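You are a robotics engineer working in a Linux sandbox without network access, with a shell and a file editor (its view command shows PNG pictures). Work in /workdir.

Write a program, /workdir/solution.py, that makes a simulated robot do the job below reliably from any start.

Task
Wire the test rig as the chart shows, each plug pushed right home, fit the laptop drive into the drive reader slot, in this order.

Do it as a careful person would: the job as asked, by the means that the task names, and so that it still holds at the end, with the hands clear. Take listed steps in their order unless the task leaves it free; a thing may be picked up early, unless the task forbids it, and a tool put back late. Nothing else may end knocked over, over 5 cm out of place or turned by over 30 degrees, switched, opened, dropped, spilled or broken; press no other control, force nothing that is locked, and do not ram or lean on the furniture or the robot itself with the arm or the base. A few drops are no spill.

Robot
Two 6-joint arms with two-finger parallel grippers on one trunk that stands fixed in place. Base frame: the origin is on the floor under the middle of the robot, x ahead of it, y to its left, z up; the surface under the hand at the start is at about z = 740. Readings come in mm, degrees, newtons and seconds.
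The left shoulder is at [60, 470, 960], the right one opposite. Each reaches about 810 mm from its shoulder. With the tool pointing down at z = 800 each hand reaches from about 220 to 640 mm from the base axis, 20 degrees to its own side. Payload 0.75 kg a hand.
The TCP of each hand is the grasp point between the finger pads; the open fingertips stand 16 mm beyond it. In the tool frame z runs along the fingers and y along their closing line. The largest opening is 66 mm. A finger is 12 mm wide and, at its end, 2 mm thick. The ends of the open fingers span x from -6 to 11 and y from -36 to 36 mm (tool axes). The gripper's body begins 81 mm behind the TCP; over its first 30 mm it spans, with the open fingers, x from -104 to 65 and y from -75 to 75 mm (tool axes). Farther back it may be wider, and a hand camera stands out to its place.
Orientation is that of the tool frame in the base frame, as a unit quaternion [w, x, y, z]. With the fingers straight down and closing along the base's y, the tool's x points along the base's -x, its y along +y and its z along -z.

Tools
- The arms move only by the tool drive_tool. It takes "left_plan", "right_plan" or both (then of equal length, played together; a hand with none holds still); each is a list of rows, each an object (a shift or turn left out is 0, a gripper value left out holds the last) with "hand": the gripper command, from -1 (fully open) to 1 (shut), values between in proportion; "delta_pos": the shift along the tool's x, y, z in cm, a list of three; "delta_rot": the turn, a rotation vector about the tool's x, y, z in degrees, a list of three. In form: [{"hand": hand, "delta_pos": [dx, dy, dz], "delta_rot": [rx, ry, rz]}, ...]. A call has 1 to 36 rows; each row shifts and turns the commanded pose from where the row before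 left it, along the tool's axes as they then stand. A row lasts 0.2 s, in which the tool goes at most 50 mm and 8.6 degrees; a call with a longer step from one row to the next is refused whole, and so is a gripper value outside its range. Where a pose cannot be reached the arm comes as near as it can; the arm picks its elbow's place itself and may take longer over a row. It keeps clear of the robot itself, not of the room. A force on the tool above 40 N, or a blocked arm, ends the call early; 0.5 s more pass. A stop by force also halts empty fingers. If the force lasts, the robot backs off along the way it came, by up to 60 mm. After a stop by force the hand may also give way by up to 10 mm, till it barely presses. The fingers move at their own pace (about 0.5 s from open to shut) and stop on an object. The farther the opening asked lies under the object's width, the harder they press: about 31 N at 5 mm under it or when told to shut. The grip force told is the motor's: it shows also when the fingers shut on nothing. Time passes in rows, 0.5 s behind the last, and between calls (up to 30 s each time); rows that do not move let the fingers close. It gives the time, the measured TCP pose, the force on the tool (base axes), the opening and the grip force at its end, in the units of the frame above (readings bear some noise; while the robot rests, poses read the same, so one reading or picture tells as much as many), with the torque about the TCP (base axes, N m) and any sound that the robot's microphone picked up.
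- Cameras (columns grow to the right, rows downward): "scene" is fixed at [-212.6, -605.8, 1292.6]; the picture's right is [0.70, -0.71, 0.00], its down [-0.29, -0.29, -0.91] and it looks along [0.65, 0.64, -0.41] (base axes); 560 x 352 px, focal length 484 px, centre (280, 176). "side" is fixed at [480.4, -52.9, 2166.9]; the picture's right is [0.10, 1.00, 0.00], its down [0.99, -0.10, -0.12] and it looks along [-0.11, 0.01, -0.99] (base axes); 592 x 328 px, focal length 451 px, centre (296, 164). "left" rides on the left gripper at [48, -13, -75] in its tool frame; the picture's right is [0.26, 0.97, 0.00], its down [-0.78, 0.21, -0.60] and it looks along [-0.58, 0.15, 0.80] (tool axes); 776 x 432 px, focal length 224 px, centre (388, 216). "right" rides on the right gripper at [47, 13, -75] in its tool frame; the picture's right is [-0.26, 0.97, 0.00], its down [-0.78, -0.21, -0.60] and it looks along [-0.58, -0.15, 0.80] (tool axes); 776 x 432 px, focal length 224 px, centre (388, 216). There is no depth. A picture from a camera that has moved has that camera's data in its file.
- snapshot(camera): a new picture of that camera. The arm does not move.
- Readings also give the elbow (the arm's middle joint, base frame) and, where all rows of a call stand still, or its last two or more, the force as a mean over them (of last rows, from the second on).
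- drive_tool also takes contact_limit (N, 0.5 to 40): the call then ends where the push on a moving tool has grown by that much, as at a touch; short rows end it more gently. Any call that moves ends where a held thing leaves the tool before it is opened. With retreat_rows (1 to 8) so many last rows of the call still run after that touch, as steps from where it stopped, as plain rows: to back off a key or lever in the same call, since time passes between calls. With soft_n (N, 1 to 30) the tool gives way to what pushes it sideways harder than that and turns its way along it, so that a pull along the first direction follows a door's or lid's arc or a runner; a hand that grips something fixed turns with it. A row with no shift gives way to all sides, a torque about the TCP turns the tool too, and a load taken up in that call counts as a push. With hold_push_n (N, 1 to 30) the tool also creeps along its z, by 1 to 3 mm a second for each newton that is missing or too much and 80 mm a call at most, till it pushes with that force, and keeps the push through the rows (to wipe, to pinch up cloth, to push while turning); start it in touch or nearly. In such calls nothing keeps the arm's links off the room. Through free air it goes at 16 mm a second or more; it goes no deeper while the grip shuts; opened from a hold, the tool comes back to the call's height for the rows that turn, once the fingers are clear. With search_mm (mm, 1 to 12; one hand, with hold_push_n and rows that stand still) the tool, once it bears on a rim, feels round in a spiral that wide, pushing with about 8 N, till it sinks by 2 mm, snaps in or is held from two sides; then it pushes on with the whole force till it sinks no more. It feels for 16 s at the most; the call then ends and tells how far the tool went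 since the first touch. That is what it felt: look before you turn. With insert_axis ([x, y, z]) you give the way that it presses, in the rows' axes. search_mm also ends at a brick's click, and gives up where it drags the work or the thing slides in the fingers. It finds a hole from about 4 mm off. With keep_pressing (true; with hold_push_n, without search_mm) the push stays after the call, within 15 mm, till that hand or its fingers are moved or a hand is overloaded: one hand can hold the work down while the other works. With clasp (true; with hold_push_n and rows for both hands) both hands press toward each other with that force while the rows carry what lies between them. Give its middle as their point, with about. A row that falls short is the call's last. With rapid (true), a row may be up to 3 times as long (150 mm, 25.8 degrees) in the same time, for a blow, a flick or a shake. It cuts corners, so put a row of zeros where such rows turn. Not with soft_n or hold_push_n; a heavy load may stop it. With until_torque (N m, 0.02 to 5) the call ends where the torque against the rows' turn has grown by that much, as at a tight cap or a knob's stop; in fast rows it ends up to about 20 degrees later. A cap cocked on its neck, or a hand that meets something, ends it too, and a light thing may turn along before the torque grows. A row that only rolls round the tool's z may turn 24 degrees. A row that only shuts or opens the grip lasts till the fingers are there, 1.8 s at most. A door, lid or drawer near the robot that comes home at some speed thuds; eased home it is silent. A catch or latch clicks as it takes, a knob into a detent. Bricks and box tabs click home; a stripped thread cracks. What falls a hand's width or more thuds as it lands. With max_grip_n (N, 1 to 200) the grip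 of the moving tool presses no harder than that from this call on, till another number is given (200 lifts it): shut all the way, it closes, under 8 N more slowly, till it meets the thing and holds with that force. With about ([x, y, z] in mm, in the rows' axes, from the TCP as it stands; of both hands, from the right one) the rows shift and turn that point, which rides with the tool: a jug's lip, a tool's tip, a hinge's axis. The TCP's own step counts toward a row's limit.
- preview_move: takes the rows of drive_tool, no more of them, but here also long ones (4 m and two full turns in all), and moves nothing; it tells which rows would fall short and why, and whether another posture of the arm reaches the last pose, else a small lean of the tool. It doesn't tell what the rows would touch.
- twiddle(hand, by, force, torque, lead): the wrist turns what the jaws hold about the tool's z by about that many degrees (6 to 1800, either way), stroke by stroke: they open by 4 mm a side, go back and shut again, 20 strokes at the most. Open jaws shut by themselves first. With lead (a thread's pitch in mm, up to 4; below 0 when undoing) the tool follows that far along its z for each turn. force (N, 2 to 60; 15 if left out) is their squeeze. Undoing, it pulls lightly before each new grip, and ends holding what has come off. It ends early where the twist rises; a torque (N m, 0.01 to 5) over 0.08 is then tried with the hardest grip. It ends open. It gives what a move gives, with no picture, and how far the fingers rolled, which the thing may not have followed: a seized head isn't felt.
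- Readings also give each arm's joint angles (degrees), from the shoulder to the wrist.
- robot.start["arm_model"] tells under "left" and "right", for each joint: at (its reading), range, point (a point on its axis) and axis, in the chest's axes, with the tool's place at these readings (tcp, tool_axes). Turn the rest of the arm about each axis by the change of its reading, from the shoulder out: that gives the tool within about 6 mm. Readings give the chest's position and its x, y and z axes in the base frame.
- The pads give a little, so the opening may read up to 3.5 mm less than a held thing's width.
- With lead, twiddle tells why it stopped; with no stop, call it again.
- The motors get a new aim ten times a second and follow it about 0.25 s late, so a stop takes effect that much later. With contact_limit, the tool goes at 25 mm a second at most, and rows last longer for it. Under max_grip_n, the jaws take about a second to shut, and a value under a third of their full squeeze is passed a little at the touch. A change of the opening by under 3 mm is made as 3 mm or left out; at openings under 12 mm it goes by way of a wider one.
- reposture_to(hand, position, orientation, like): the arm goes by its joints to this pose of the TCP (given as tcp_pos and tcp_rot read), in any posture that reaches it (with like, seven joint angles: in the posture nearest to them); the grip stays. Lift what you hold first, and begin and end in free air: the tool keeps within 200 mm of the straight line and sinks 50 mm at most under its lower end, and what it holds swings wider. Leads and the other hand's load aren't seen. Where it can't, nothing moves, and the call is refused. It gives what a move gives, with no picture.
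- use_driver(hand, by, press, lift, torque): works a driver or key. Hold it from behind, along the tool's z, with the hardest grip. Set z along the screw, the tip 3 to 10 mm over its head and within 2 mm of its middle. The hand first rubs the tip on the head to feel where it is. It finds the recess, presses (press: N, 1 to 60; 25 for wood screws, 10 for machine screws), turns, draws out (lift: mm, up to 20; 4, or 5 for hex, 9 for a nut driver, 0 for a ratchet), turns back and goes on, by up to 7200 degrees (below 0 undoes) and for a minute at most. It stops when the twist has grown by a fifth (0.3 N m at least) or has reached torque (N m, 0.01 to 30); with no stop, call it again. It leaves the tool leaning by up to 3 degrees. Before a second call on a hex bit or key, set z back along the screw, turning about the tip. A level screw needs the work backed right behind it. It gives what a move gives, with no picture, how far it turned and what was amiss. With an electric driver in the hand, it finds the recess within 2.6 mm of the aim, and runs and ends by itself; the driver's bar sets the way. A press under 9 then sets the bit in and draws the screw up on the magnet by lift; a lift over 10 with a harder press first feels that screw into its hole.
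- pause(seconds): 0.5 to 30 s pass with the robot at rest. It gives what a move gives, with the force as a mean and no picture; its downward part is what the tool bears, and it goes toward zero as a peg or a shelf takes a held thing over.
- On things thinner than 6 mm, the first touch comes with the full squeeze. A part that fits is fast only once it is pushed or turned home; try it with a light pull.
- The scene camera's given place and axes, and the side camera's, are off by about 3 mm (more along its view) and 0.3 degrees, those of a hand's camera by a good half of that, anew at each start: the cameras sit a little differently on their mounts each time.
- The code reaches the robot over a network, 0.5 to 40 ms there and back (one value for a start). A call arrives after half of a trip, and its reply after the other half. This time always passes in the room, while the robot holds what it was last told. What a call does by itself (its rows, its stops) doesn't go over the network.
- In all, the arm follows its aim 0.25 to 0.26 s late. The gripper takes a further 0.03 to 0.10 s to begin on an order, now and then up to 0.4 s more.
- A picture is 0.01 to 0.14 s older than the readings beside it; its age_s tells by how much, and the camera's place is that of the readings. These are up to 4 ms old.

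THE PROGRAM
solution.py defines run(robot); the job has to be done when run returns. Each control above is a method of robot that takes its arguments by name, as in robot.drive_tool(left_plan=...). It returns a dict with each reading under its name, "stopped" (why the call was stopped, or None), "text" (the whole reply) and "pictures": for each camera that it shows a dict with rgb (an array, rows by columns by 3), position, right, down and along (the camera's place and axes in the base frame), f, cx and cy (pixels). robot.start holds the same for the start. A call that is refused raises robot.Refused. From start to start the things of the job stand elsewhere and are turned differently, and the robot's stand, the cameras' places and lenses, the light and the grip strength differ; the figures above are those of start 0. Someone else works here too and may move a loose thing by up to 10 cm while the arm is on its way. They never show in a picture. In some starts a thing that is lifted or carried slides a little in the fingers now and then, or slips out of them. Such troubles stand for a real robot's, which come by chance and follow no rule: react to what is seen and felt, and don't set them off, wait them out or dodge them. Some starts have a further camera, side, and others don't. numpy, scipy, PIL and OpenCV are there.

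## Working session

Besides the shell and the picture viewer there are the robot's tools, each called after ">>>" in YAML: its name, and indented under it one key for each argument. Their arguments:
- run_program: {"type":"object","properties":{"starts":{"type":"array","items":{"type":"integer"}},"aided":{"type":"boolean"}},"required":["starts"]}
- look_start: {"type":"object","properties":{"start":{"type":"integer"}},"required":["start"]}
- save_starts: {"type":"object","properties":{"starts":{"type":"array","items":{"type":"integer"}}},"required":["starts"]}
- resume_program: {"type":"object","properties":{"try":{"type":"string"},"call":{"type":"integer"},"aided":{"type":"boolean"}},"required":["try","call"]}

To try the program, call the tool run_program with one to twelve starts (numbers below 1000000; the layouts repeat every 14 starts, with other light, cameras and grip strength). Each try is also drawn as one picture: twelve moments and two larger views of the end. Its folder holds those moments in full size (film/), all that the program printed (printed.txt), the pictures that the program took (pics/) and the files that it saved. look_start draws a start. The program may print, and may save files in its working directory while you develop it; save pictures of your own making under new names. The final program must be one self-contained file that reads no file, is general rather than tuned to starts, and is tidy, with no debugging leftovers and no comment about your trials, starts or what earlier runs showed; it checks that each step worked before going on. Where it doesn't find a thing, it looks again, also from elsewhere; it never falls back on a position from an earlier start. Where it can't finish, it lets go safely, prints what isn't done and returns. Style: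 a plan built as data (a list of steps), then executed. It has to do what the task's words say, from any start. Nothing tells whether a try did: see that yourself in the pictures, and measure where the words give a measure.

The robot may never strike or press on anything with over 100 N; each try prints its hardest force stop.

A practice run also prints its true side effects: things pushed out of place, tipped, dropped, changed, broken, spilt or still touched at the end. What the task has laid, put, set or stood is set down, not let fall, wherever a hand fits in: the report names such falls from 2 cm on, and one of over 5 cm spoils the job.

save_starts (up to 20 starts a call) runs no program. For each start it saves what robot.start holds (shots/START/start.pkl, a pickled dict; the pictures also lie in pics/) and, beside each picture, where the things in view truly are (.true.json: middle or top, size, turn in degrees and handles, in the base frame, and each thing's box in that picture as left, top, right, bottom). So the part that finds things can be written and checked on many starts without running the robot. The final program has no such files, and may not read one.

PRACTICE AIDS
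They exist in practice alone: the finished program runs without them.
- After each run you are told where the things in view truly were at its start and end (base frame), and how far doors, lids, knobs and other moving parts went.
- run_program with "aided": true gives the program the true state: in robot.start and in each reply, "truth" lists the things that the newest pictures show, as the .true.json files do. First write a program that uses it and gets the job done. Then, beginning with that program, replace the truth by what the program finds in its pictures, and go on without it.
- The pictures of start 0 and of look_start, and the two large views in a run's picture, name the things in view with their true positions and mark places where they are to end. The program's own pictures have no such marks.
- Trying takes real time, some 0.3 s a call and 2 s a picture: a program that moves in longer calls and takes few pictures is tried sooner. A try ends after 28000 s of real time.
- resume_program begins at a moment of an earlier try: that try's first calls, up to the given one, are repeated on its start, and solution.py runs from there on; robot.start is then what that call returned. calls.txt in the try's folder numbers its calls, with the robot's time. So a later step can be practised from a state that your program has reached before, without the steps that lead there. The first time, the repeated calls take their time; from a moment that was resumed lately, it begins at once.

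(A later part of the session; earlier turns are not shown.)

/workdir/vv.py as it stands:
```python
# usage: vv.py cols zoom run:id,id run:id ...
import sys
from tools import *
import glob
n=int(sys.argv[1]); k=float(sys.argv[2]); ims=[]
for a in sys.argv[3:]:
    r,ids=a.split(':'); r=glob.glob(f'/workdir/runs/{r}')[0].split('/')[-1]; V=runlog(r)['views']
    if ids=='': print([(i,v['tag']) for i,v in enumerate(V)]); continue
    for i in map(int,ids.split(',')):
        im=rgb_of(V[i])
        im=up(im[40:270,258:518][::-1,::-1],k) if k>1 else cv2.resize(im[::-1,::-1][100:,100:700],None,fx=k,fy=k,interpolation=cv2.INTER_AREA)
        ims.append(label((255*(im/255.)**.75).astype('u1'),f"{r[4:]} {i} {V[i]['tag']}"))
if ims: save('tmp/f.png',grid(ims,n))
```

>>> run_program:
  starts: [45,44,46,43,41,24,53,54,55,56,57,59]

```text
start 45: the program ran to its end; ended at 664 s after 413 calls; force stops 3, the hardest at 40 N; side effects: none; picture: runs/025_start45/film.png
truly, at the start (base frame, mm): black video lead middle [378.0, 200.0, 743.0]; black plug middle [430.0, 243.0, 745.0], turned -64.0 degrees; black plug middle [471.0, 160.0, 745.0], turned -63.0 degrees; red power lead middle [295.0, 96.0, 741.0]; red plug middle [357.0, 158.0, 746.0], turned -76.0 degrees; red plug middle [379.0, 70.0, 746.0], turned -76.0 degrees; blue usb lead middle [331.0, -32.0, 743.0]; blue plug middle [409.0, 7.0, 745.0], turned -95.0 degrees; blue plug middle [402.0, -84.0, 745.0], turned -95.0 degrees; green network lead middle [319.0, -212.0, 743.0]; green plug middle [405.0, -189.0, 746.0], turned -106.0 degrees; green plug middle [380.0, -278.0, 746.0], turned -106.0 degrees; laptop drive middle [455.0, -374.0, 795.0], turned -140.0 degrees; drive reader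 slot top [542.0, -195.0, 811.0], turned -90.0 degrees; drive holder middle [455.0, -374.0, 753.0], turned -140.0 degrees; wiring chart middle [718.0, -8.0, 873.0], turned -86.0 degrees
truly, at the end (base frame, mm): black video lead middle [418.0, 169.0, 766.0]; black plug middle [482.0, 245.0, 779.0], turned -90.0 degrees; black plug middle [482.0, 69.0, 778.0], turned -90.0 degrees; red power lead middle [409.0, 79.0, 772.0]; red plug middle [484.0, 134.0, 779.0], turned -89.0 degrees; red plug middle [484.0, 27.0, 778.0], turned -89.0 degrees; blue usb lead middle [415.0, -128.0, 761.0]; blue plug middle [484.0, -57.0, 778.0], turned -90.0 degrees; blue plug middle [484.0, -195.0, 778.0], turned -90.0 degrees; green network lead middle [423.0, -197.0, 764.0]; green plug middle [486.0, -99.0, 778.0], turned -90.0 degrees; green plug middle [487.0, -291.0, 778.0], turned -90.0 degrees; laptop drive middle [542.0, -195.0, 861.0], turned -91.0 degrees; drive reader slot top [542.0, -195.0, 811.0], turned -90.0 degrees; drive holder middle [455.0, -374.0, 753.0], turned -140.0 degrees; battery shell middle [346.0, -545.0, 747.0], turned -2.0 degrees

start 44: the program ran to its end; ended at 580 s after 353 calls; force stops 0; side effects: none; picture: runs/025_start44/film.png
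truly, at the start (base frame, mm): black video lead middle [379.0, 286.0, 743.0]; black plug middle [448.0, 340.0, 745.0], turned -84.0 degrees; black plug middle [458.0, 248.0, 745.0], turned -84.0 degrees; red power lead middle [381.0, 35.0, 743.0]; red plug middle [427.0, 110.0, 746.0], turned -63.0 degrees; red plug middle [469.0, 28.0, 746.0], turned -63.0 degrees; blue usb lead middle [341.0, -48.0, 743.0]; blue plug middle [402.0, 15.0, 745.0], turned -76.0 degrees; blue plug middle [425.0, -74.0, 745.0], turned -76.0 degrees; green network lead middle [379.0, -253.0, 743.0]; green plug middle [445.0, -193.0, 746.0], turned -78.0 degrees; green plug middle [464.0, -283.0, 746.0], turned -78.0 degrees; laptop drive middle [454.0, -381.0, 795.0], turned -90.0 degrees; drive reader slot top [541.0, -195.0, 811.0], turned -90.0 degrees; drive holder middle [454.0, -381.0, 753.0], turned -90.0 degrees
truly, at the end (base frame, mm): black video lead middle [416.0, 156.0, 770.0]; black plug middle [483.0, 245.0, 778.0], turned -90.0 degrees; black plug middle [482.0, 69.0, 777.0], turned -91.0 degrees; red power lead middle [409.0, 81.0, 768.0]; red plug middle [484.0, 27.0, 777.0], turned -91.0 degrees; blue usb lead middle [411.0, -127.0, 770.0]; blue plug middle [484.0, -57.0, 778.0], turned -90.0 degrees; blue plug middle [483.0, -195.0, 778.0], turned -90.0 degrees; green network lead middle [422.0, -195.0, 766.0]; green plug middle [486.0, -99.0, 778.0], turned -90.0 degrees; green plug middle [486.0, -291.0, 778.0], turned -90.0 degrees; laptop drive middle [542.0, -196.0, 861.0], turned -92.0 degrees; drive reader slot top [541.0, -195.0, 811.0], turned -90.0 degrees; drive holder middle [454.0, -381.0, 753.0], turned -90.0 degrees; battery shell middle [346.0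, -545.0, 747.0], turned -2.0 degrees; caddy middle [417.0, 625.0, 755.0], turned -90.0 degrees

start 46: the program ran to its end; ended at 585 s after 359 calls; force stops 0; side effects: none; picture: runs/025_start46/film.png
truly, at the start (base frame, mm): black video lead middle [329.0, 289.0, 743.0]; black plug middle [411.0, 319.0, 745.0], turned -101.0 degrees; black plug middle [393.0, 229.0, 745.0], turned -101.0 degrees; red power lead middle [351.0, 98.0, 743.0]; red plug middle [428.0, 142.0, 746.0], turned -92.0 degrees; red plug middle [425.0, 50.0, 746.0], turned -92.0 degrees; blue usb lead middle [366.0, -73.0, 743.0]; blue plug middle [439.0, -22.0, 745.0], turned -87.0 degrees; blue plug middle [444.0, -114.0, 745.0], turned -87.0 degrees; green network lead middle [345.0, -213.0, 743.0]; green plug middle [435.0, -212.0, 746.0], turned -120.0 degrees; green plug middle [388.0, -291.0, 746.0], turned -120.0 degrees; laptop drive middle [435.0, -405.0, 795.0], turned -126.0 degrees; drive reader slot top [542.0, -195.0, 811.0], turned -90.0 degrees; drive holder middle [435.0, -405.0, 753.0], turned -126.0 degrees; wiring chart middle [722.0, -72.0, 873.0], turned -86.0 degrees
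truly, at the end (base frame, mm): black video lead middle [416.0, 156.0, 770.0]; black plug middle [482.0, 245.0, 778.0], turned -90.0 degrees; black plug middle [482.0, 70.0, 778.0], turned -91.0 degrees; red power lead middle [410.0, 80.0, 768.0]; red plug middle [484.0, 134.0, 778.0], turned -90.0 degrees; red plug middle [484.0, 27.0, 778.0], turned -90.0 degrees; blue usb lead middle [415.0, -129.0, 769.0]; blue plug middle [484.0, -57.0, 778.0], turned -90.0 degrees; blue plug middle [484.0, -195.0, 778.0], turned -90.0 degrees; green network lead middle [419.0, -191.0, 769.0]; green plug middle [487.0, -99.0, 778.0], turned -90.0 degrees; green plug middle [487.0, -291.0, 778.0], turned -90.0 degrees; laptop drive middle [541.0, -196.0, 861.0], turned -91.0 degrees; drive reader slot top [542.0, -195.0, 811.0], turned -90.0 degrees; drive holder middle [434.0, -405.0, 753.0], turned -127.0 degrees; battery shell middle [346.0, -545.0, 747.0], turned -2.0 degrees

start 43: the program ran to its end; ended at 999 s after 606 calls; force stops 1, the hardest at 40 N; side effects: none; picture: runs/025_start43/film.png
truly, at the start (base frame, mm): black video lead middle [376.0, 249.0, 743.0]; black plug middle [464.0, 254.0, 745.0], turned -118.0 degrees; black plug middle [420.0, 173.0, 745.0], turned -118.0 degrees; red power lead middle [325.0, 9.0, 743.0]; red plug middle [387.0, 71.0, 746.0], turned -76.0 degrees; red plug middle [409.0, -18.0, 746.0], turned -76.0 degrees; blue usb lead middle [378.0, -242.0, 743.0]; blue plug middle [427.0, -170.0, 745.0], turned -66.0 degrees; blue plug middle [465.0, -253.0, 745.0], turned -66.0 degrees; green network lead middle [318.0, -312.0, 743.0]; green plug middle [396.0, -269.0, 747.0], turned -92.0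 degrees; green plug middle [393.0, -361.0, 746.0], turned -92.0 degrees; laptop drive middle [402.0, -512.0, 795.0], turned -142.0 degrees; drive reader slot top [542.0, -295.0, 811.0], turned -90.0 degrees; wiring chart middle [724.0, -162.0, 873.0], turned -87.0 degrees; drive holder middle [402.0, -512.0, 753.0], turned -142.0 degrees
truly, at the end (base frame, mm): black video lead middle [415.0, 60.0, 770.0]; black plug middle [482.0, 145.0, 778.0], turned -89.0 degrees; black plug middle [482.0, -30.0, 778.0], turned -91.0 degrees; red power lead middle [403.0, -15.0, 765.0]; red plug middle [484.0, 34.0, 777.0], turned -90.0 degrees; red plug middle [483.0, -72.0, 778.0], turned -92.0 degrees; blue usb lead middle [412.0, -226.0, 768.0]; blue plug middle [483.0, -157.0, 778.0], turned -89.0 degrees; blue plug middle [484.0, -295.0, 778.0], turned -90.0 degrees; green network lead middle [420.0, -295.0, 770.0]; green plug middle [486.0, -199.0, 778.0], turned -89.0 degrees; green plug middle [487.0, -391.0, 778.0], turned -90.0 degrees; laptop drive middle [542.0, -295.0, 861.0], turned -91.0 degrees; drive reader slot top [542.0, -295.0, 811.0], turned -90.0 degrees; drive holder middle [401.0, -512.0, 753.0], turned -142.0 degrees; caddy middle [417.0, 525.0, 755.0], turned -90.0 degrees
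Trouble with plug 8 of 8: no arm gets a black plug to its socket
Trouble with plug 8 of 8: a black plug was not found
Trouble with plug 8 of 8: a black plug was not found
Trouble with plug 8 of 8: a black plug was not found

start 41: the program ran to its end; ended at 769 s after 515 calls; force stops 3, the hardest at 40 N; side effects: none; picture: runs/025_start41/film.png
truly, at the start (base frame, mm): black video lead middle [387.0, 317.0, 743.0]; black plug middle [475.0, 322.0, 745.0], turned -118.0 degrees; black plug middle [432.0, 241.0, 745.0], turned -118.0 degrees; red power lead middle [376.0, 83.0, 743.0]; red plug middle [432.0, 151.0, 746.0], turned -71.0 degrees; red plug middle [462.0, 64.0, 746.0], turned -71.0 degrees; blue usb lead middle [355.0, -5.0, 744.0]; blue plug middle [442.0, 6.0, 746.0], turned -114.0 degrees; blue plug middle [404.0, -80.0, 745.0], turned -116.0 degrees; green network lead middle [389.0, -181.0, 743.0]; green plug middle [477.0, -172.0, 746.0], turned -116.0 degrees; green plug middle [440.0, -256.0, 746.0], turned -115.0 degrees; laptop drive middle [438.0, -402.0, 795.0], turned -145.0 degrees; drive reader slot top [541.0, -195.0, 811.0], turned -90.0 degrees; drive holder middle [438.0, -402.0, 753.0], turned -145.0 degrees; wiring chart middle [704.0, -78.0, 873.0], turned -88.0 degrees
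truly, at the end (base frame, mm): black video lead middle [415.0, 156.0, 773.0]; black plug middle [482.0, 245.0, 779.0], turned -89.0 degrees; black plug middle [483.0, 69.0, 778.0], turned -90.0 degrees; red power lead middle [409.0, 80.0, 770.0]; red plug middle [483.0, 134.0, 779.0], turned -89.0 degrees; red plug middle [483.0, 27.0, 778.0], turned -91.0 degrees; blue usb lead middle [411.0, -125.0, 771.0]; blue plug middle [484.0, -57.0, 778.0], turned -90.0 degrees; blue plug middle [484.0, -195.0, 778.0], turned -90.0 degrees; green network lead middle [459.0, -184.0, 774.0]; green plug middle [486.0, -99.0, 778.0], turned -90.0 degrees; green plug middle [494.0, -316.0, 747.0], turned -133.0 degrees; laptop drive middle [438.0, -402.0, 795.0], turned -145.0 degrees; drive reader slot top [541.0, -195.0, 811.0], turned -90.0 degrees; drive holder middle [438.0, -402.0, 753.0], turned -145.0 degrees; battery shell middle [346.0, -545.0, 747.0], turned -2.0 degrees
Trouble with plug 2 of 8: it slipped out of the fingers
Trouble with plug 3 of 8: a green plug lies out of reach
Trouble with plug 8 of 8: a green plug lies out of reach
Trouble with plug 8 of 8: a green plug lies out of reach
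Trouble with plug 8 of 8: a green plug lies out of reach
Trouble with plug 8 of 8: a green plug lies out of reach
Trouble with the check of the wiring: something lay in the way beside a blue plug
Trouble with the check of the wiring: a green plug lies out of reach
Trouble with the check of the wiring: a green plug lies out of reach
Trouble with the check of the wiring: a green plug lies out of reach
Trouble with the check of the wiring: a green plug lies out of reach
Not done: the check of the wiring
Not done: the green lead in the router's LAN socket
Not done: the drive in the reader's slot

start 24: the program ran to its end; ended at 568 s after 354 calls; force stops 2, the hardest at 40 N; side effects: none; picture: runs/025_start24/film.png
truly, at the start (base frame, mm): black video lead middle [384.0, 248.0, 743.0]; black plug middle [469.0, 267.0, 745.0], turned -109.0 degrees; black plug middle [440.0, 180.0, 745.0], turned -109.0 degrees; red power lead middle [328.0, 79.0, 743.0]; red plug middle [396.0, 135.0, 746.0], turned -83.0 degrees; red plug middle [408.0, 43.0, 746.0], turned -83.0 degrees; blue usb lead middle [395.0, -40.0, 743.0]; blue plug middle [473.0, 1.0, 745.0], turned -93.0 degrees; blue plug middle [467.0, -90.0, 745.0], turned -93.0 degrees; green network lead middle [297.0, -183.0, 742.0]; green plug middle [380.0, -150.0, 746.0], turned -99.0 degrees; green plug middle [365.0, -241.0, 746.0], turned -99.0 degrees; laptop drive middle [437.0, -380.0, 795.0], turned -97.0 degrees; drive reader slot top [541.0, -195.0, 811.0], turned -90.0 degrees; drive holder middle [437.0, -380.0, 753.0], turned -97.0 degrees; battery shell middle [346.0, -545.0, 747.0], turned -2.0 degrees
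truly, at the end (base frame, mm): black video lead middle [416.0, 156.0, 770.0]; black plug middle [483.0, 245.0, 778.0], turned -90.0 degrees; black plug middle [482.0, 69.0, 778.0], turned -90.0 degrees; red power lead middle [409.0, 80.0, 769.0]; red plug middle [484.0, 134.0, 778.0], turned -89.0 degrees; red plug middle [484.0, 27.0, 778.0], turned -90.0 degrees; blue usb lead middle [411.0, -127.0, 771.0]; blue plug middle [483.0, -57.0, 778.0], turned -89.0 degrees; blue plug middle [484.0, -195.0, 778.0], turned -90.0 degrees; green network lead middle [422.0, -197.0, 767.0]; green plug middle [487.0, -99.0, 778.0], turned -90.0 degrees; green plug middle [486.0, -291.0, 778.0], turned -90.0 degrees; laptop drive middle [541.0, -196.0, 861.0], turned -91.0 degrees; drive reader slot top [541.0, -195.0, 811.0], turned -90.0 degrees; drive holder middle [437.0, -380.0, 753.0], turned -97.0 degrees; battery shell middle [346.0, -545.0, 747.0], turned -2.0 degrees

start 53: the program ran to its end; ended at 554 s after 344 calls; force stops 1, the hardest at 40 N; side effects: none; picture: runs/025_start53/film.png
truly, at the start (base frame, mm): black video lead middle [317.0, 227.0, 744.0]; black plug middle [359.0, 303.0, 745.0], turned -61.0 degrees; black plug middle [405.0, 224.0, 746.0], turned -61.0 degrees; red power lead middle [358.0, 151.0, 743.0]; red plug middle [443.0, 174.0, 746.0], turned -107.0 degrees; red plug middle [417.0, 85.0, 746.0], turned -107.0 degrees; blue usb lead middle [389.0, -50.0, 743.0]; blue plug middle [477.0, -43.0, 745.0], turned -117.0 degrees; blue plug middle [435.0, -125.0, 745.0], turned -117.0 degrees; green network lead middle [387.0, -283.0, 743.0]; green plug middle [454.0, -224.0, 746.0], turned -79.0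 degrees; green plug middle [471.0, -314.0, 746.0], turned -79.0 degrees; laptop drive middle [406.0, -394.0, 795.0], turned -118.0 degrees; drive reader slot top [541.0, -195.0, 811.0], turned -90.0 degrees; drive holder middle [406.0, -394.0, 753.0], turned -118.0 degrees
truly, at the end (base frame, mm): black video lead middle [416.0, 156.0, 770.0]; black plug middle [483.0, 245.0, 778.0], turned -90.0 degrees; black plug middle [482.0, 69.0, 777.0], turned -91.0 degrees; red power lead middle [409.0, 82.0, 768.0]; red plug middle [484.0, 134.0, 778.0], turned -90.0 degrees; red plug middle [484.0, 27.0, 779.0], turned -90.0 degrees; blue usb lead middle [412.0, -125.0, 767.0]; blue plug middle [483.0, -57.0, 778.0], turned -90.0 degrees; blue plug middle [483.0, -195.0, 778.0], turned -90.0 degrees; green network lead middle [421.0, -195.0, 770.0]; green plug middle [486.0, -99.0, 778.0], turned -90.0 degrees; green plug middle [487.0, -291.0, 778.0], turned -90.0 degrees; laptop drive middle [541.0, -195.0, 861.0], turned -91.0 degrees; drive reader slot top [541.0, -195.0, 811.0], turned -90.0 degrees; drive holder middle [406.0, -394.0, 753.0], turned -118.0 degrees; battery shell middle [346.0, -545.0, 747.0], turned -2.0 degrees

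start 54: the program ran to its end; ended at 650 s after 398 calls; force stops 1, the hardest at 45 N; side effects: none; picture: runs/025_start54/film.png
truly, at the start (base frame, mm): black video lead middle [344.0, 281.0, 743.0]; black plug middle [406.0, 343.0, 745.0], turned -76.0 degrees; black plug middle [428.0, 254.0, 745.0], turned -76.0 degrees; red power lead middle [308.0, 85.0, 742.0]; red plug middle [355.0, 155.0, 746.0], turned -68.0 degrees; red plug middle [400.0, 71.0, 746.0], turned -69.0 degrees; blue usb lead middle [343.0, 0.0, 744.0]; blue plug middle [425.0, 13.0, 745.0], turned -116.0 degrees; blue plug middle [396.0, -75.0, 745.0], turned -115.0 degrees; green network lead middle [349.0, -221.0, 743.0]; green plug middle [434.0, -191.0, 746.0], turned -101.0 degrees; green plug middle [415.0, -281.0, 746.0], turned -101.0 degrees; laptop drive middle [414.0, -374.0, 795.0], turned -138.0 degrees; drive reader slot top [542.0, -195.0, 811.0], turned -90.0 degrees; drive holder middle [414.0, -374.0, 753.0], turned -138.0 degrees; wiring chart middle [696.0, 38.0, 873.0], turned -94.0 degrees
truly, at the end (base frame, mm): black video lead middle [416.0, 156.0, 769.0]; black plug middle [482.0, 245.0, 778.0], turned -90.0 degrees; black plug middle [482.0, 70.0, 778.0], turned -90.0 degrees; red power lead middle [412.0, 73.0, 764.0]; red plug middle [484.0, 134.0, 778.0], turned -89.0 degrees; red plug middle [484.0, 27.0, 777.0], turned -91.0 degrees; blue usb lead middle [411.0, -122.0, 770.0]; blue plug middle [484.0, -57.0, 778.0], turned -90.0 degrees; blue plug middle [484.0, -195.0, 778.0], turned -90.0 degrees; green network lead middle [426.0, -195.0, 777.0]; green plug middle [486.0, -99.0, 778.0], turned -89.0 degrees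; green plug middle [487.0, -291.0, 778.0], turned -90.0 degrees; laptop drive middle [542.0, -196.0, 861.0], turned -91.0 degrees; drive reader slot top [542.0, -195.0, 811.0], turned -90.0 degrees; drive holder middle [414.0, -374.0, 753.0], turned -138.0 degrees; battery shell middle [346.0, -545.0, 747.0], turned -2.0 degrees
Trouble with plug 7 of 8: stopped in row 4 (right hand): the force on the tool passed its limit at 45 N (the readings are from after the stop); the commanded pose is now the measured one

start 55: the program ran to its end; ended at 647 s after 422 calls; force stops 0; side effects: none; picture: runs/025_start55/film.png
truly, at the start (base frame, mm): black video lead middle [387.0, 317.0, 743.0]; black plug middle [475.0, 322.0, 745.0], turned -118.0 degrees; black plug middle [432.0, 241.0, 745.0], turned -118.0 degrees; red power lead middle [376.0, 83.0, 743.0]; red plug middle [432.0, 151.0, 746.0], turned -71.0 degrees; red plug middle [462.0, 64.0, 746.0], turned -71.0 degrees; blue usb lead middle [355.0, -5.0, 744.0]; blue plug middle [442.0, 6.0, 746.0], turned -114.0 degrees; blue plug middle [404.0, -80.0, 745.0], turned -116.0 degrees; green network lead middle [389.0, -181.0, 743.0]; green plug middle [477.0, -172.0, 746.0], turned -116.0 degrees; green plug middle [440.0, -256.0, 746.0], turned -115.0 degrees; laptop drive middle [438.0, -402.0, 795.0], turned -145.0 degrees; drive reader slot top [541.0, -195.0, 811.0], turned -90.0 degrees; wiring chart middle [704.0, -78.0, 873.0], turned -88.0 degrees; drive holder middle [438.0, -402.0, 753.0], turned -145.0 degrees
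truly, at the end (base frame, mm): black video lead middle [416.0, 156.0, 772.0]; black plug middle [482.0, 245.0, 779.0], turned -90.0 degrees; black plug middle [482.0, 69.0, 778.0], turned -90.0 degrees; red power lead middle [409.0, 80.0, 770.0]; red plug middle [484.0, 134.0, 778.0], turned -90.0 degrees; red plug middle [484.0, 27.0, 778.0], turned -90.0 degrees; blue usb lead middle [411.0, -125.0, 770.0]; blue plug middle [484.0, -57.0, 778.0], turned -90.0 degrees; blue plug middle [484.0, -195.0, 778.0], turned -90.0 degrees; green network lead middle [457.0, -184.0, 785.0]; green plug middle [487.0, -99.0, 778.0], turned -90.0 degrees; green plug middle [494.0, -311.0, 749.0], turned -85.0 degrees; laptop drive middle [438.0, -402.0, 795.0], turned -145.0 degrees; drive reader slot top [541.0, -195.0, 811.0], turned -90.0 degrees; drive holder middle [438.0, -402.0, 753.0], turned -145.0 degrees; battery shell middle [346.0, -545.0, 747.0], turned -2.0 degrees
Trouble with plug 3 of 8: a green plug lies out of reach
Trouble with plug 8 of 8: a green plug lies out of reach
Trouble with plug 8 of 8: a green plug lies out of reach
Trouble with plug 8 of 8: a green plug lies out of reach
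Trouble with plug 8 of 8: a green plug lies out of reach
Trouble with the check of the wiring: a green plug lies out of reach
Trouble with the check of the wiring: a green plug lies out of reach
Trouble with the check of the wiring: a green plug lies out of reach
Trouble with the check of the wiring: a green plug lies out of reach
Trouble with the check of the wiring: a green plug lies out of reach
Not done: the check of the wiring
Not done: the green lead in the router's LAN socket
Not done: the drive in the reader's slot

start 56: the program ran to its end; ended at 545 s after 346 calls; force stops 1, the hardest at 40 N; side effects: none; picture: runs/025_start56/film.png
truly, at the start (base frame, mm): black video lead middle [388.0, 305.0, 743.0]; black plug middle [475.0, 318.0, 745.0], turned -113.0 degrees; black plug middle [439.0, 233.0, 745.0], turned -113.0 degrees; red power lead middle [358.0, 151.0, 743.0]; red plug middle [446.0, 156.0, 746.0], turned -118.0 degrees; red plug middle [403.0, 75.0, 746.0], turned -118.0 degrees; blue usb lead middle [376.0, -166.0, 743.0]; blue plug middle [457.0, -129.0, 745.0], turned -94.0 degrees; blue plug middle [446.0, -215.0, 745.0], turned -94.0 degrees; green network lead middle [381.0, -209.0, 744.0]; green plug middle [466.0, -179.0, 746.0], turned -100.0 degrees; green plug middle [447.0, -269.0, 746.0], turned -100.0 degrees; laptop drive middle [448.0, -382.0, 795.0], turned -103.0 degrees; drive reader slot top [541.0, -195.0, 811.0], turned -90.0 degrees; drive holder middle [448.0, -382.0, 753.0], turned -103.0 degrees; battery shell middle [346.0, -545.0, 747.0], turned -2.0 degrees
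truly, at the end (base frame, mm): black video lead middle [416.0, 156.0, 771.0]; black plug middle [482.0, 245.0, 778.0], turned -90.0 degrees; black plug middle [483.0, 69.0, 778.0], turned -90.0 degrees; red power lead middle [409.0, 80.0, 769.0]; red plug middle [484.0, 134.0, 778.0], turned -90.0 degrees; red plug middle [484.0, 27.0, 778.0], turned -90.0 degrees; blue usb lead middle [412.0, -125.0, 767.0]; blue plug middle [483.0, -57.0, 778.0], turned -90.0 degrees; blue plug middle [484.0, -195.0, 778.0], turned -90.0 degrees; green network lead middle [421.0, -195.0, 771.0]; green plug middle [486.0, -99.0, 778.0], turned -90.0 degrees; green plug middle [487.0, -291.0, 778.0], turned -90.0 degrees; laptop drive middle [541.0, -195.0, 861.0], turned -91.0 degrees; drive reader slot top [541.0, -195.0, 811.0], turned -90.0 degrees; drive holder middle [447.0, -382.0, 753.0], turned -103.0 degrees; battery shell middle [346.0, -545.0, 747.0], turned -2.0 degrees

start 57: the program ran to its end; ended at 1091 s after 652 calls; force stops 0; side effects: none; picture: runs/025_start57/film.png
truly, at the start (base frame, mm): black video lead middle [376.0, 249.0, 743.0]; black plug middle [464.0, 254.0, 745.0], turned -118.0 degrees; black plug middle [420.0, 173.0, 745.0], turned -118.0 degrees; red power lead middle [325.0, 9.0, 743.0]; red plug middle [387.0, 71.0, 746.0], turned -76.0 degrees; red plug middle [409.0, -18.0, 746.0], turned -76.0 degrees; blue usb lead middle [378.0, -242.0, 743.0]; blue plug middle [427.0, -170.0, 745.0], turned -66.0 degrees; blue plug middle [465.0, -254.0, 745.0], turned -66.0 degrees; green network lead middle [317.0, -312.0, 743.0]; green plug middle [396.0, -269.0, 747.0], turned -92.0 degrees; green plug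 middle [393.0, -361.0, 746.0], turned -92.0 degrees; laptop drive middle [401.0, -512.0, 795.0], turned -142.0 degrees; drive reader slot top [542.0, -295.0, 811.0], turned -90.0 degrees; drive holder middle [401.0, -512.0, 753.0], turned -142.0 degrees
truly, at the end (base frame, mm): black video lead middle [442.0, 62.0, 790.0]; black plug middle [482.0, 145.0, 778.0], turned -89.0 degrees; black plug middle [482.0, -31.0, 778.0], turned -90.0 degrees; red power lead middle [402.0, -19.0, 768.0]; red plug middle [484.0, 34.0, 778.0], turned -90.0 degrees; red plug middle [483.0, -73.0, 778.0], turned -91.0 degrees; blue usb lead middle [412.0, -226.0, 767.0]; blue plug middle [484.0, -157.0, 778.0], turned -90.0 degrees; blue plug middle [484.0, -295.0, 778.0], turned -90.0 degrees; green network lead middle [421.0, -295.0, 771.0]; green plug middle [487.0, -199.0, 778.0], turned -90.0 degrees; green plug middle [486.0, -391.0, 778.0], turned -90.0 degrees; laptop drive middle [542.0, -295.0, 861.0], turned -90.0 degrees; drive reader slot top [542.0, -295.0, 811.0], turned -90.0 degrees; drive holder middle [401.0, -512.0, 753.0], turned -142.0 degrees; caddy middle [417.0, 525.0, 755.0], turned -90.0 degrees
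Trouble with plug 8 of 8: no arm gets a black plug to its socket
Trouble with plug 8 of 8: no arm gets a black plug to its socket

start 59: the program ran to its end; ended at 710 s after 438 calls; force stops 3, the hardest at 40 N; side effects: none; picture: runs/025_start59/film.png
truly, at the start (base frame, mm): black video lead middle [378.0, 200.0, 743.0]; black plug middle [430.0, 243.0, 745.0], turned -64.0 degrees; black plug middle [471.0, 160.0, 745.0], turned -64.0 degrees; red power lead middle [295.0, 96.0, 741.0]; red plug middle [357.0, 158.0, 746.0], turned -76.0 degrees; red plug middle [379.0, 70.0, 746.0], turned -76.0 degrees; blue usb lead middle [331.0, -32.0, 743.0]; blue plug middle [409.0, 7.0, 745.0], turned -95.0 degrees; blue plug middle [402.0, -85.0, 745.0], turned -95.0 degrees; green network lead middle [319.0, -212.0, 743.0]; green plug middle [405.0, -189.0, 746.0], turned -106.0 degrees; green plug middle [380.0, -278.0, 746.0], turned -106.0 degrees; laptop drive middle [455.0, -375.0, 795.0], turned -140.0 degrees; drive reader slot top [541.0, -195.0, 811.0], turned -90.0 degrees; wiring chart middle [718.0, -9.0, 873.0], turned -86.0 degrees; drive holder middle [455.0, -375.0, 753.0], turned -140.0 degrees
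truly, at the end (base frame, mm): black video lead middle [418.0, 170.0, 765.0]; black plug middle [482.0, 245.0, 778.0], turned -90.0 degrees; black plug middle [482.0, 70.0, 778.0], turned -92.0 degrees; red power lead middle [409.0, 81.0, 771.0]; red plug middle [484.0, 134.0, 778.0], turned -90.0 degrees; red plug middle [484.0, 27.0, 778.0], turned -91.0 degrees; blue usb lead middle [412.0, -126.0, 766.0]; blue plug middle [484.0, -57.0, 778.0], turned -90.0 degrees; blue plug middle [483.0, -195.0, 778.0], turned -90.0 degrees; green network lead middle [420.0, -195.0, 770.0]; green plug middle [486.0, -99.0, 778.0], turned -90.0 degrees; green plug middle [486.0, -291.0, 778.0], turned -90.0 degrees; laptop drive middle [542.0, -195.0, 861.0], turned -91.0 degrees; drive reader slot top [541.0, -195.0, 811.0], turned -90.0 degrees; drive holder middle [454.0, -375.0, 753.0], turned -140.0 degrees; battery shell middle [346.0, -545.0, 747.0], turned -2.0 degrees
```

```bash
cd /workdir && python sm.py 025_start55 025_start43 025_start57 | grep -vE "^ (grasp|above|near|down)|hold" | cut -c1-170 | awk '!s[$0]++' | head -90; grep -E "survey|^==| tow|draw" runs/025_start55/log.txt | head -12 | cut -c1-260
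```

```text
##### 025_start43 blu138 red222 gre96 blu0 gre-96 red329 bla264 bla440 bla264 bla264 bla264 bla264 bla264 red329 bla264 bla264 bla264 | drive grips 1 lowerings 1 ['[-0.1,
== black 264 [-64.1,460.0] -28 t=345 hazard [0.0,0.0] view 52
 hand over [-55.0,248.7,5.5]
== black 264 [-69.4,271.0] -47 t=433 hazard [4.5,4.5] view 63
 tow right [-71.7,273.4] 19.3 -47 [15.0,-26.0,0.0] to [-54.4,245.0] -47
== black 264 [-59.4,250.4] -57 t=460 hazard [4.7,4.7] view 65
 tow right [-88.8,294.8] 4.5 -45 [-30.0,0.0,0.0] to [-74.9,264.6] -35
== black 264 [-84.2,259.8] -59 t=487 hazard [4.3,4.3] view 67
 tow right [-90.6,270.4] 19.3 -59 [15.0,-26.0,0.0] to [-69.2,233.8] -59
== black 264 [-77.5,242.2] -63 t=513 hazard [4.4,4.4] view 69
 tow right [-98.4,283.6] 4.5 -69 [-55.0,0.0,0.0] to [-110.0,265.9] -24
!! Trouble with plug 8 of 8: no arm gets a black plug to its socket call 343 view 71
== black 264 [-137.0,250.0] -77 t=544 hazard [4.3,4.3] view 71
 tow right [-137.7,253.3] 19.3 -77 [15.0,-26.0,0.0] to [-122.0,224.0] -77
!! Trouble with plug 8 of 8: a black plug was not found call 380 view 81
!! Trouble with plug 8 of 8: a black plug was not found call 402 view 89
!! Trouble with plug 8 of 8: a black plug was not found call 424 view 97
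check red 329.0 [0.0,0.0,0.0,0.0,0.0,0.0] 0.00 True
 wide [0.0,0.0,0.0,0.0,0.0,0.0] 0.00
check black 264.0 [0.0,0.0,0.0,0.0,0.0,0.0] 0.00 True
== black 264 [-84.0,283.3] -48 t=775 hazard [5.2,5.2] view 115
 tow left [-98.4,299.1] 19.3 -48 [15.0,-26.0,0.0] to [-69.0,257.3] -48
== black 264 [-67.4,258.7] -49 t=814 hazard [4.4,4.4] view 117
 tow right [-97.1,294.3] 4.5 -61 [-30.0,0.0,0.0] to [-85.9,272.6] -29
##### 025_start55 gre96 blu0 blu0 gre-96 blu138 red222 red329 bla264 bla440 gre-96 gre-96 gre-96 gre-96 gre-96 gre-96 gre-96 gre-96 gre-96 | drive grips 0 lowerings 0 [] 
== blue 0 [-80.8,108.8] -26 t=107 hazard [0.6,0.8] view 19
 tow right [-120.6,128.4] 4.5 -32 [-30.0,0.0,0.0] to [-107.4,117.9] -14
== green -96 [-1.3,-130.1] -91 t=176 hazard [0.1,0.2] view 27
!! Trouble with plug 3 of 8: a green plug lies out of reach call 108 view 28
== green -96 [-1.4,-129.5] -90 t=436 hazard [0.2,0.2] view 61
!! Trouble with plug 8 of 8: a green plug lies out of reach call 277 view 62
== green -96 [-1.4,-129.5] -90 t=442 hazard [0.2,0.2] view 62
!! Trouble with plug 8 of 8: a green plug lies out of reach call 281 view 63
== green -96 [-1.5,-129.7] -91 t=447 hazard [0.2,0.2] view 63
!! Trouble with plug 8 of 8: a green plug lies out of reach call 285 view 64
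== green -96 [-1.4,-129.2] -91 t=453 hazard [0.2,0.2] view 64
!! Trouble with plug 8 of 8: a green plug lies out of reach call 289 view 65
check green -96.0 [-0.1,-0.9,0.0,-0.2,0.1,1.1] 0.13 True
 wide [2.2,-2.0,0.2,-0.2,0.6,13.6] 0.13
check green -96.0 [-0.0,-0.0,-0.0,0.0,-0.0,0.0] 0.00 True
 wide [4.3,-0.5,0.1,-0.0,0.1,11.9] 0.16
check green -96.0 [3.1,0.2,0.2,0.0,0.5,-0.3] 0.11 True
 wide [4.1,1.2,0.4,0.1,1.5,-13.4] 0.18
== green -96 [-1.7,-129.2] -91 t=491 hazard [0.2,0.2] view 75
!! Trouble with the check of the wiring: a green plug lies out of reach call 315 view 76
check blue 0.0 [1.9,0.2,0.2,0.5,1.0,0.3] 0.60 True
check green -96.0 [0.2,-0.8,0.0,-0.2,0.1,1.1] 0.07 True
 wide [2.2,-2.6,0.3,-0.3,1.2,14.9] 0.20
check green -96.0 [-0.0,0.0,0.0,-0.0,0.0,-0.0] 0.07 True
 wide [-15.6,-0.0,-0.2,-0.1,-0.4,0.8] 0.11
check green -96.0 [3.1,-0.1,0.1,-0.0,0.2,0.2] 0.11 True
 wide [3.9,1.5,0.4,0.1,2.0,-14.0] 0.18
== green -96 [-1.7,-129.3] -91 t=528 hazard [0.2,0.2] view 86
!! Trouble with the check of the wiring: a green plug lies out of reach call 341 view 87
check blue 0.0 [2.1,0.1,0.2,0.3,0.8,0.0] 0.60 True
check green -96.0 [0.9,-1.0,0.1,-0.2,0.1,1.2] 0.13 True
 wide [-6.9,-0.8,-0.1,0.1,-0.1,11.5] 0.15
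check green -96.0 [0.0,0.0,0.0,-0.0,0.0,-0.0] 0.07 True
 wide [4.2,-0.6,0.1,-0.0,0.1,11.9] 0.13
check green -96.0 [3.0,0.2,0.2,0.0,0.4,-0.2] 0.11 True
 wide [4.1,1.3,0.4,0.1,1.5,-13.5] 0.14
== green -96 [-1.5,-129.5] -91 t=566 hazard [0.2,0.2] view 97
!! Trouble with the check of the wiring: a green plug lies out of reach call 367 view 98
check blue 0.0 [1.8,0.2,0.2,0.4,1.0,0.3] 0.60 True
check green -96.0 [0.5,-0.6,0.0,-0.1,0.0,0.7] 0.07 True
 wide [2.2,-2.5,0.3,-0.3,0.9,14.5] 0.17
check green -96.0 [0.1,-0.4,-0.0,0.1,-0.1,0.5] 0.03 True
 wide [4.2,-0.5,0.1,0.0,0.1,12.1] 0.16
check green -96.0 [3.2,0.0,0.1,-0.0,0.3,-0.0] 0.07 True
 wide [-4.2,-3.4,-0.2,0.3,-0.6,13.7] 0.19
== green -96 [-1.6,-129.3] -90 t=604 hazard [0.2,0.2] view 108
!! Trouble with the check of the wiring: a green plug lies out of reach call 393 view 109
check blue 0.0 [2.0,0.3,0.2,0.4,0.9,0.2] 0.60 True
check green -96.0 [0.8,-0.8,0.1,-0.2,0.1,1.0] 0.10 True
 wide [-6.9,-0.7,-0.1,0.1,-0.1,11.4] 0.16
check green -96.0 [0.0,-0.0,-0.0,0.0,-0.0,0.0] 0.03 True
 wide [4.0,-0.5,0.1,0.0,0.1,11.9] 0.13
check green -96.0 [3.1,-0.0,0.1,-0.0,0.3,0.1] 0.11 True
 wide [-4.4,-3.6,-0.3,0.3,-0.6,13.8] 0.19
== green -96 [-1.8,-129.4] -91 t=641 hazard [0.2,0.2] view 119
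!! Trouble with the check of the wiring: a green plug lies out of reach call 419 view 120
!! Not done: the check of the wiring call 421 view 120
!! Not done: the green lead in the router's LAN socket call 422 view 120
!! Not done: the drive in the reader's slot call 422 view 120
##### 025_start57 blu138 red222 gre96 blu0 gre-96 red329 bla264 bla440 bla264 bla264 bla264 bla264 bla264 bla264 bla264 bla264 bla264 bla264 bla264 red329 red329 | drive 
== blue 138 [-57.2,131.2] 23 t=56 hazard [0.0,0.2] view 13
 draw out 40
  at [138.0,0.0] [-2.6,-0.1,0.2] [-0.3,-1.7,-1.1] [1.3,1.4,0.1] 1.6/22 1.6/21 1.6/31 NOSNAP
  at [138.0,0.0] [-2.7,-0.5,-0.5] [0.2,-0.1,-0.1] [1.3,0.8,0.1] 2.5/15 3.6/16 4.8/21 6.1/26 10.4/23 snap
== black 264 [-64.0,460.1] -28 t=366 hazard [0.0,0.0] view 52
survey {'black440': [-9.0, 510.0, -27], 'black264': [-52.0, 428.0, -28], 'red329': [-52.0, 351.0, 20], 'red222': [-21.0, 264.0, 19], 'blue138': [-43.0, 195.0, -26], 'blue0': [-81.0, 109.0, -25], 'green96': [-10.0, 18.0, -25], 'green-96': [-48.0, -65.0, -24]}
== green 96 [-10.5, 18.5] -25 t=57 hazard [0.0, 0.8] view 13
 draw out -30
== blue 0 [-80.8, 108.8] -26 t=107 hazard [0.6, 0.8] view 19
 tow right [-120.6, 128.4] 4.5 -32 [-30.0, 0.0, 0.0] to [-107.4, 117.9] -14
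== blue 0 [-113.0, 104.2] -33 t=130 hazard [0.5, 0.8] view 21
 draw out 40
== green -96 [-1.3, -130.1] -91 t=176 hazard [0.1, 0.2] view 27
== blue 138 [-63.2, 157.8] 40 t=184 hazard [0.1, 0.3] view 28
 draw out 40
== red 222 [-21.6, 264.0] 19 t=240 hazard [0.0, 0.2] view 34
== red 329 [-52.0, 352.0] 26 t=289 hazard [0.0, 0.2] view 41
```

```bash
cd /workdir && python vv.py 3 0.9 025_start55:13,19,21,27 025_start43:52,57,63,65,71,73,115,117
```

```text
(no output)
```

View /workdir/tmp/f.png

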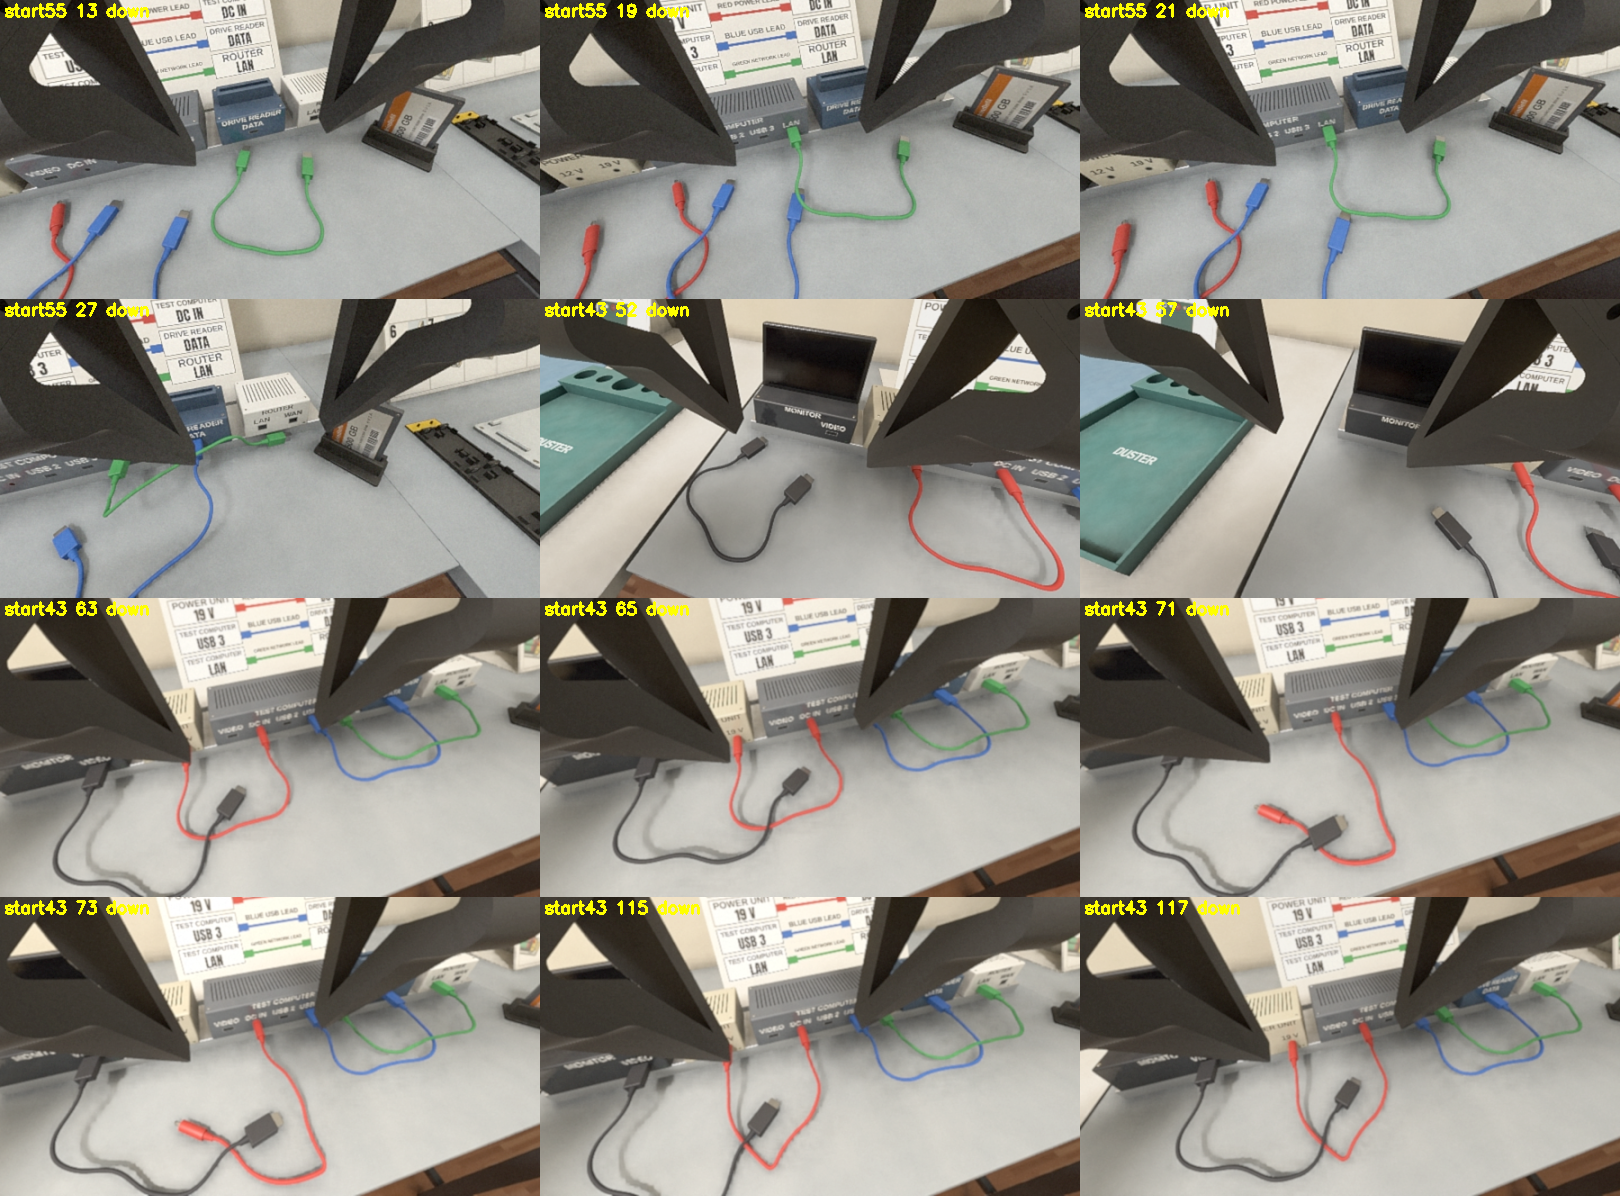

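```bash
cd /workdir && python vv.py 5 1.25 025_start55:22,23,24,25,26 023_start41:20,21,22,23,24 023_start45:22,23,24,25,26
```

```text
(no output)
```

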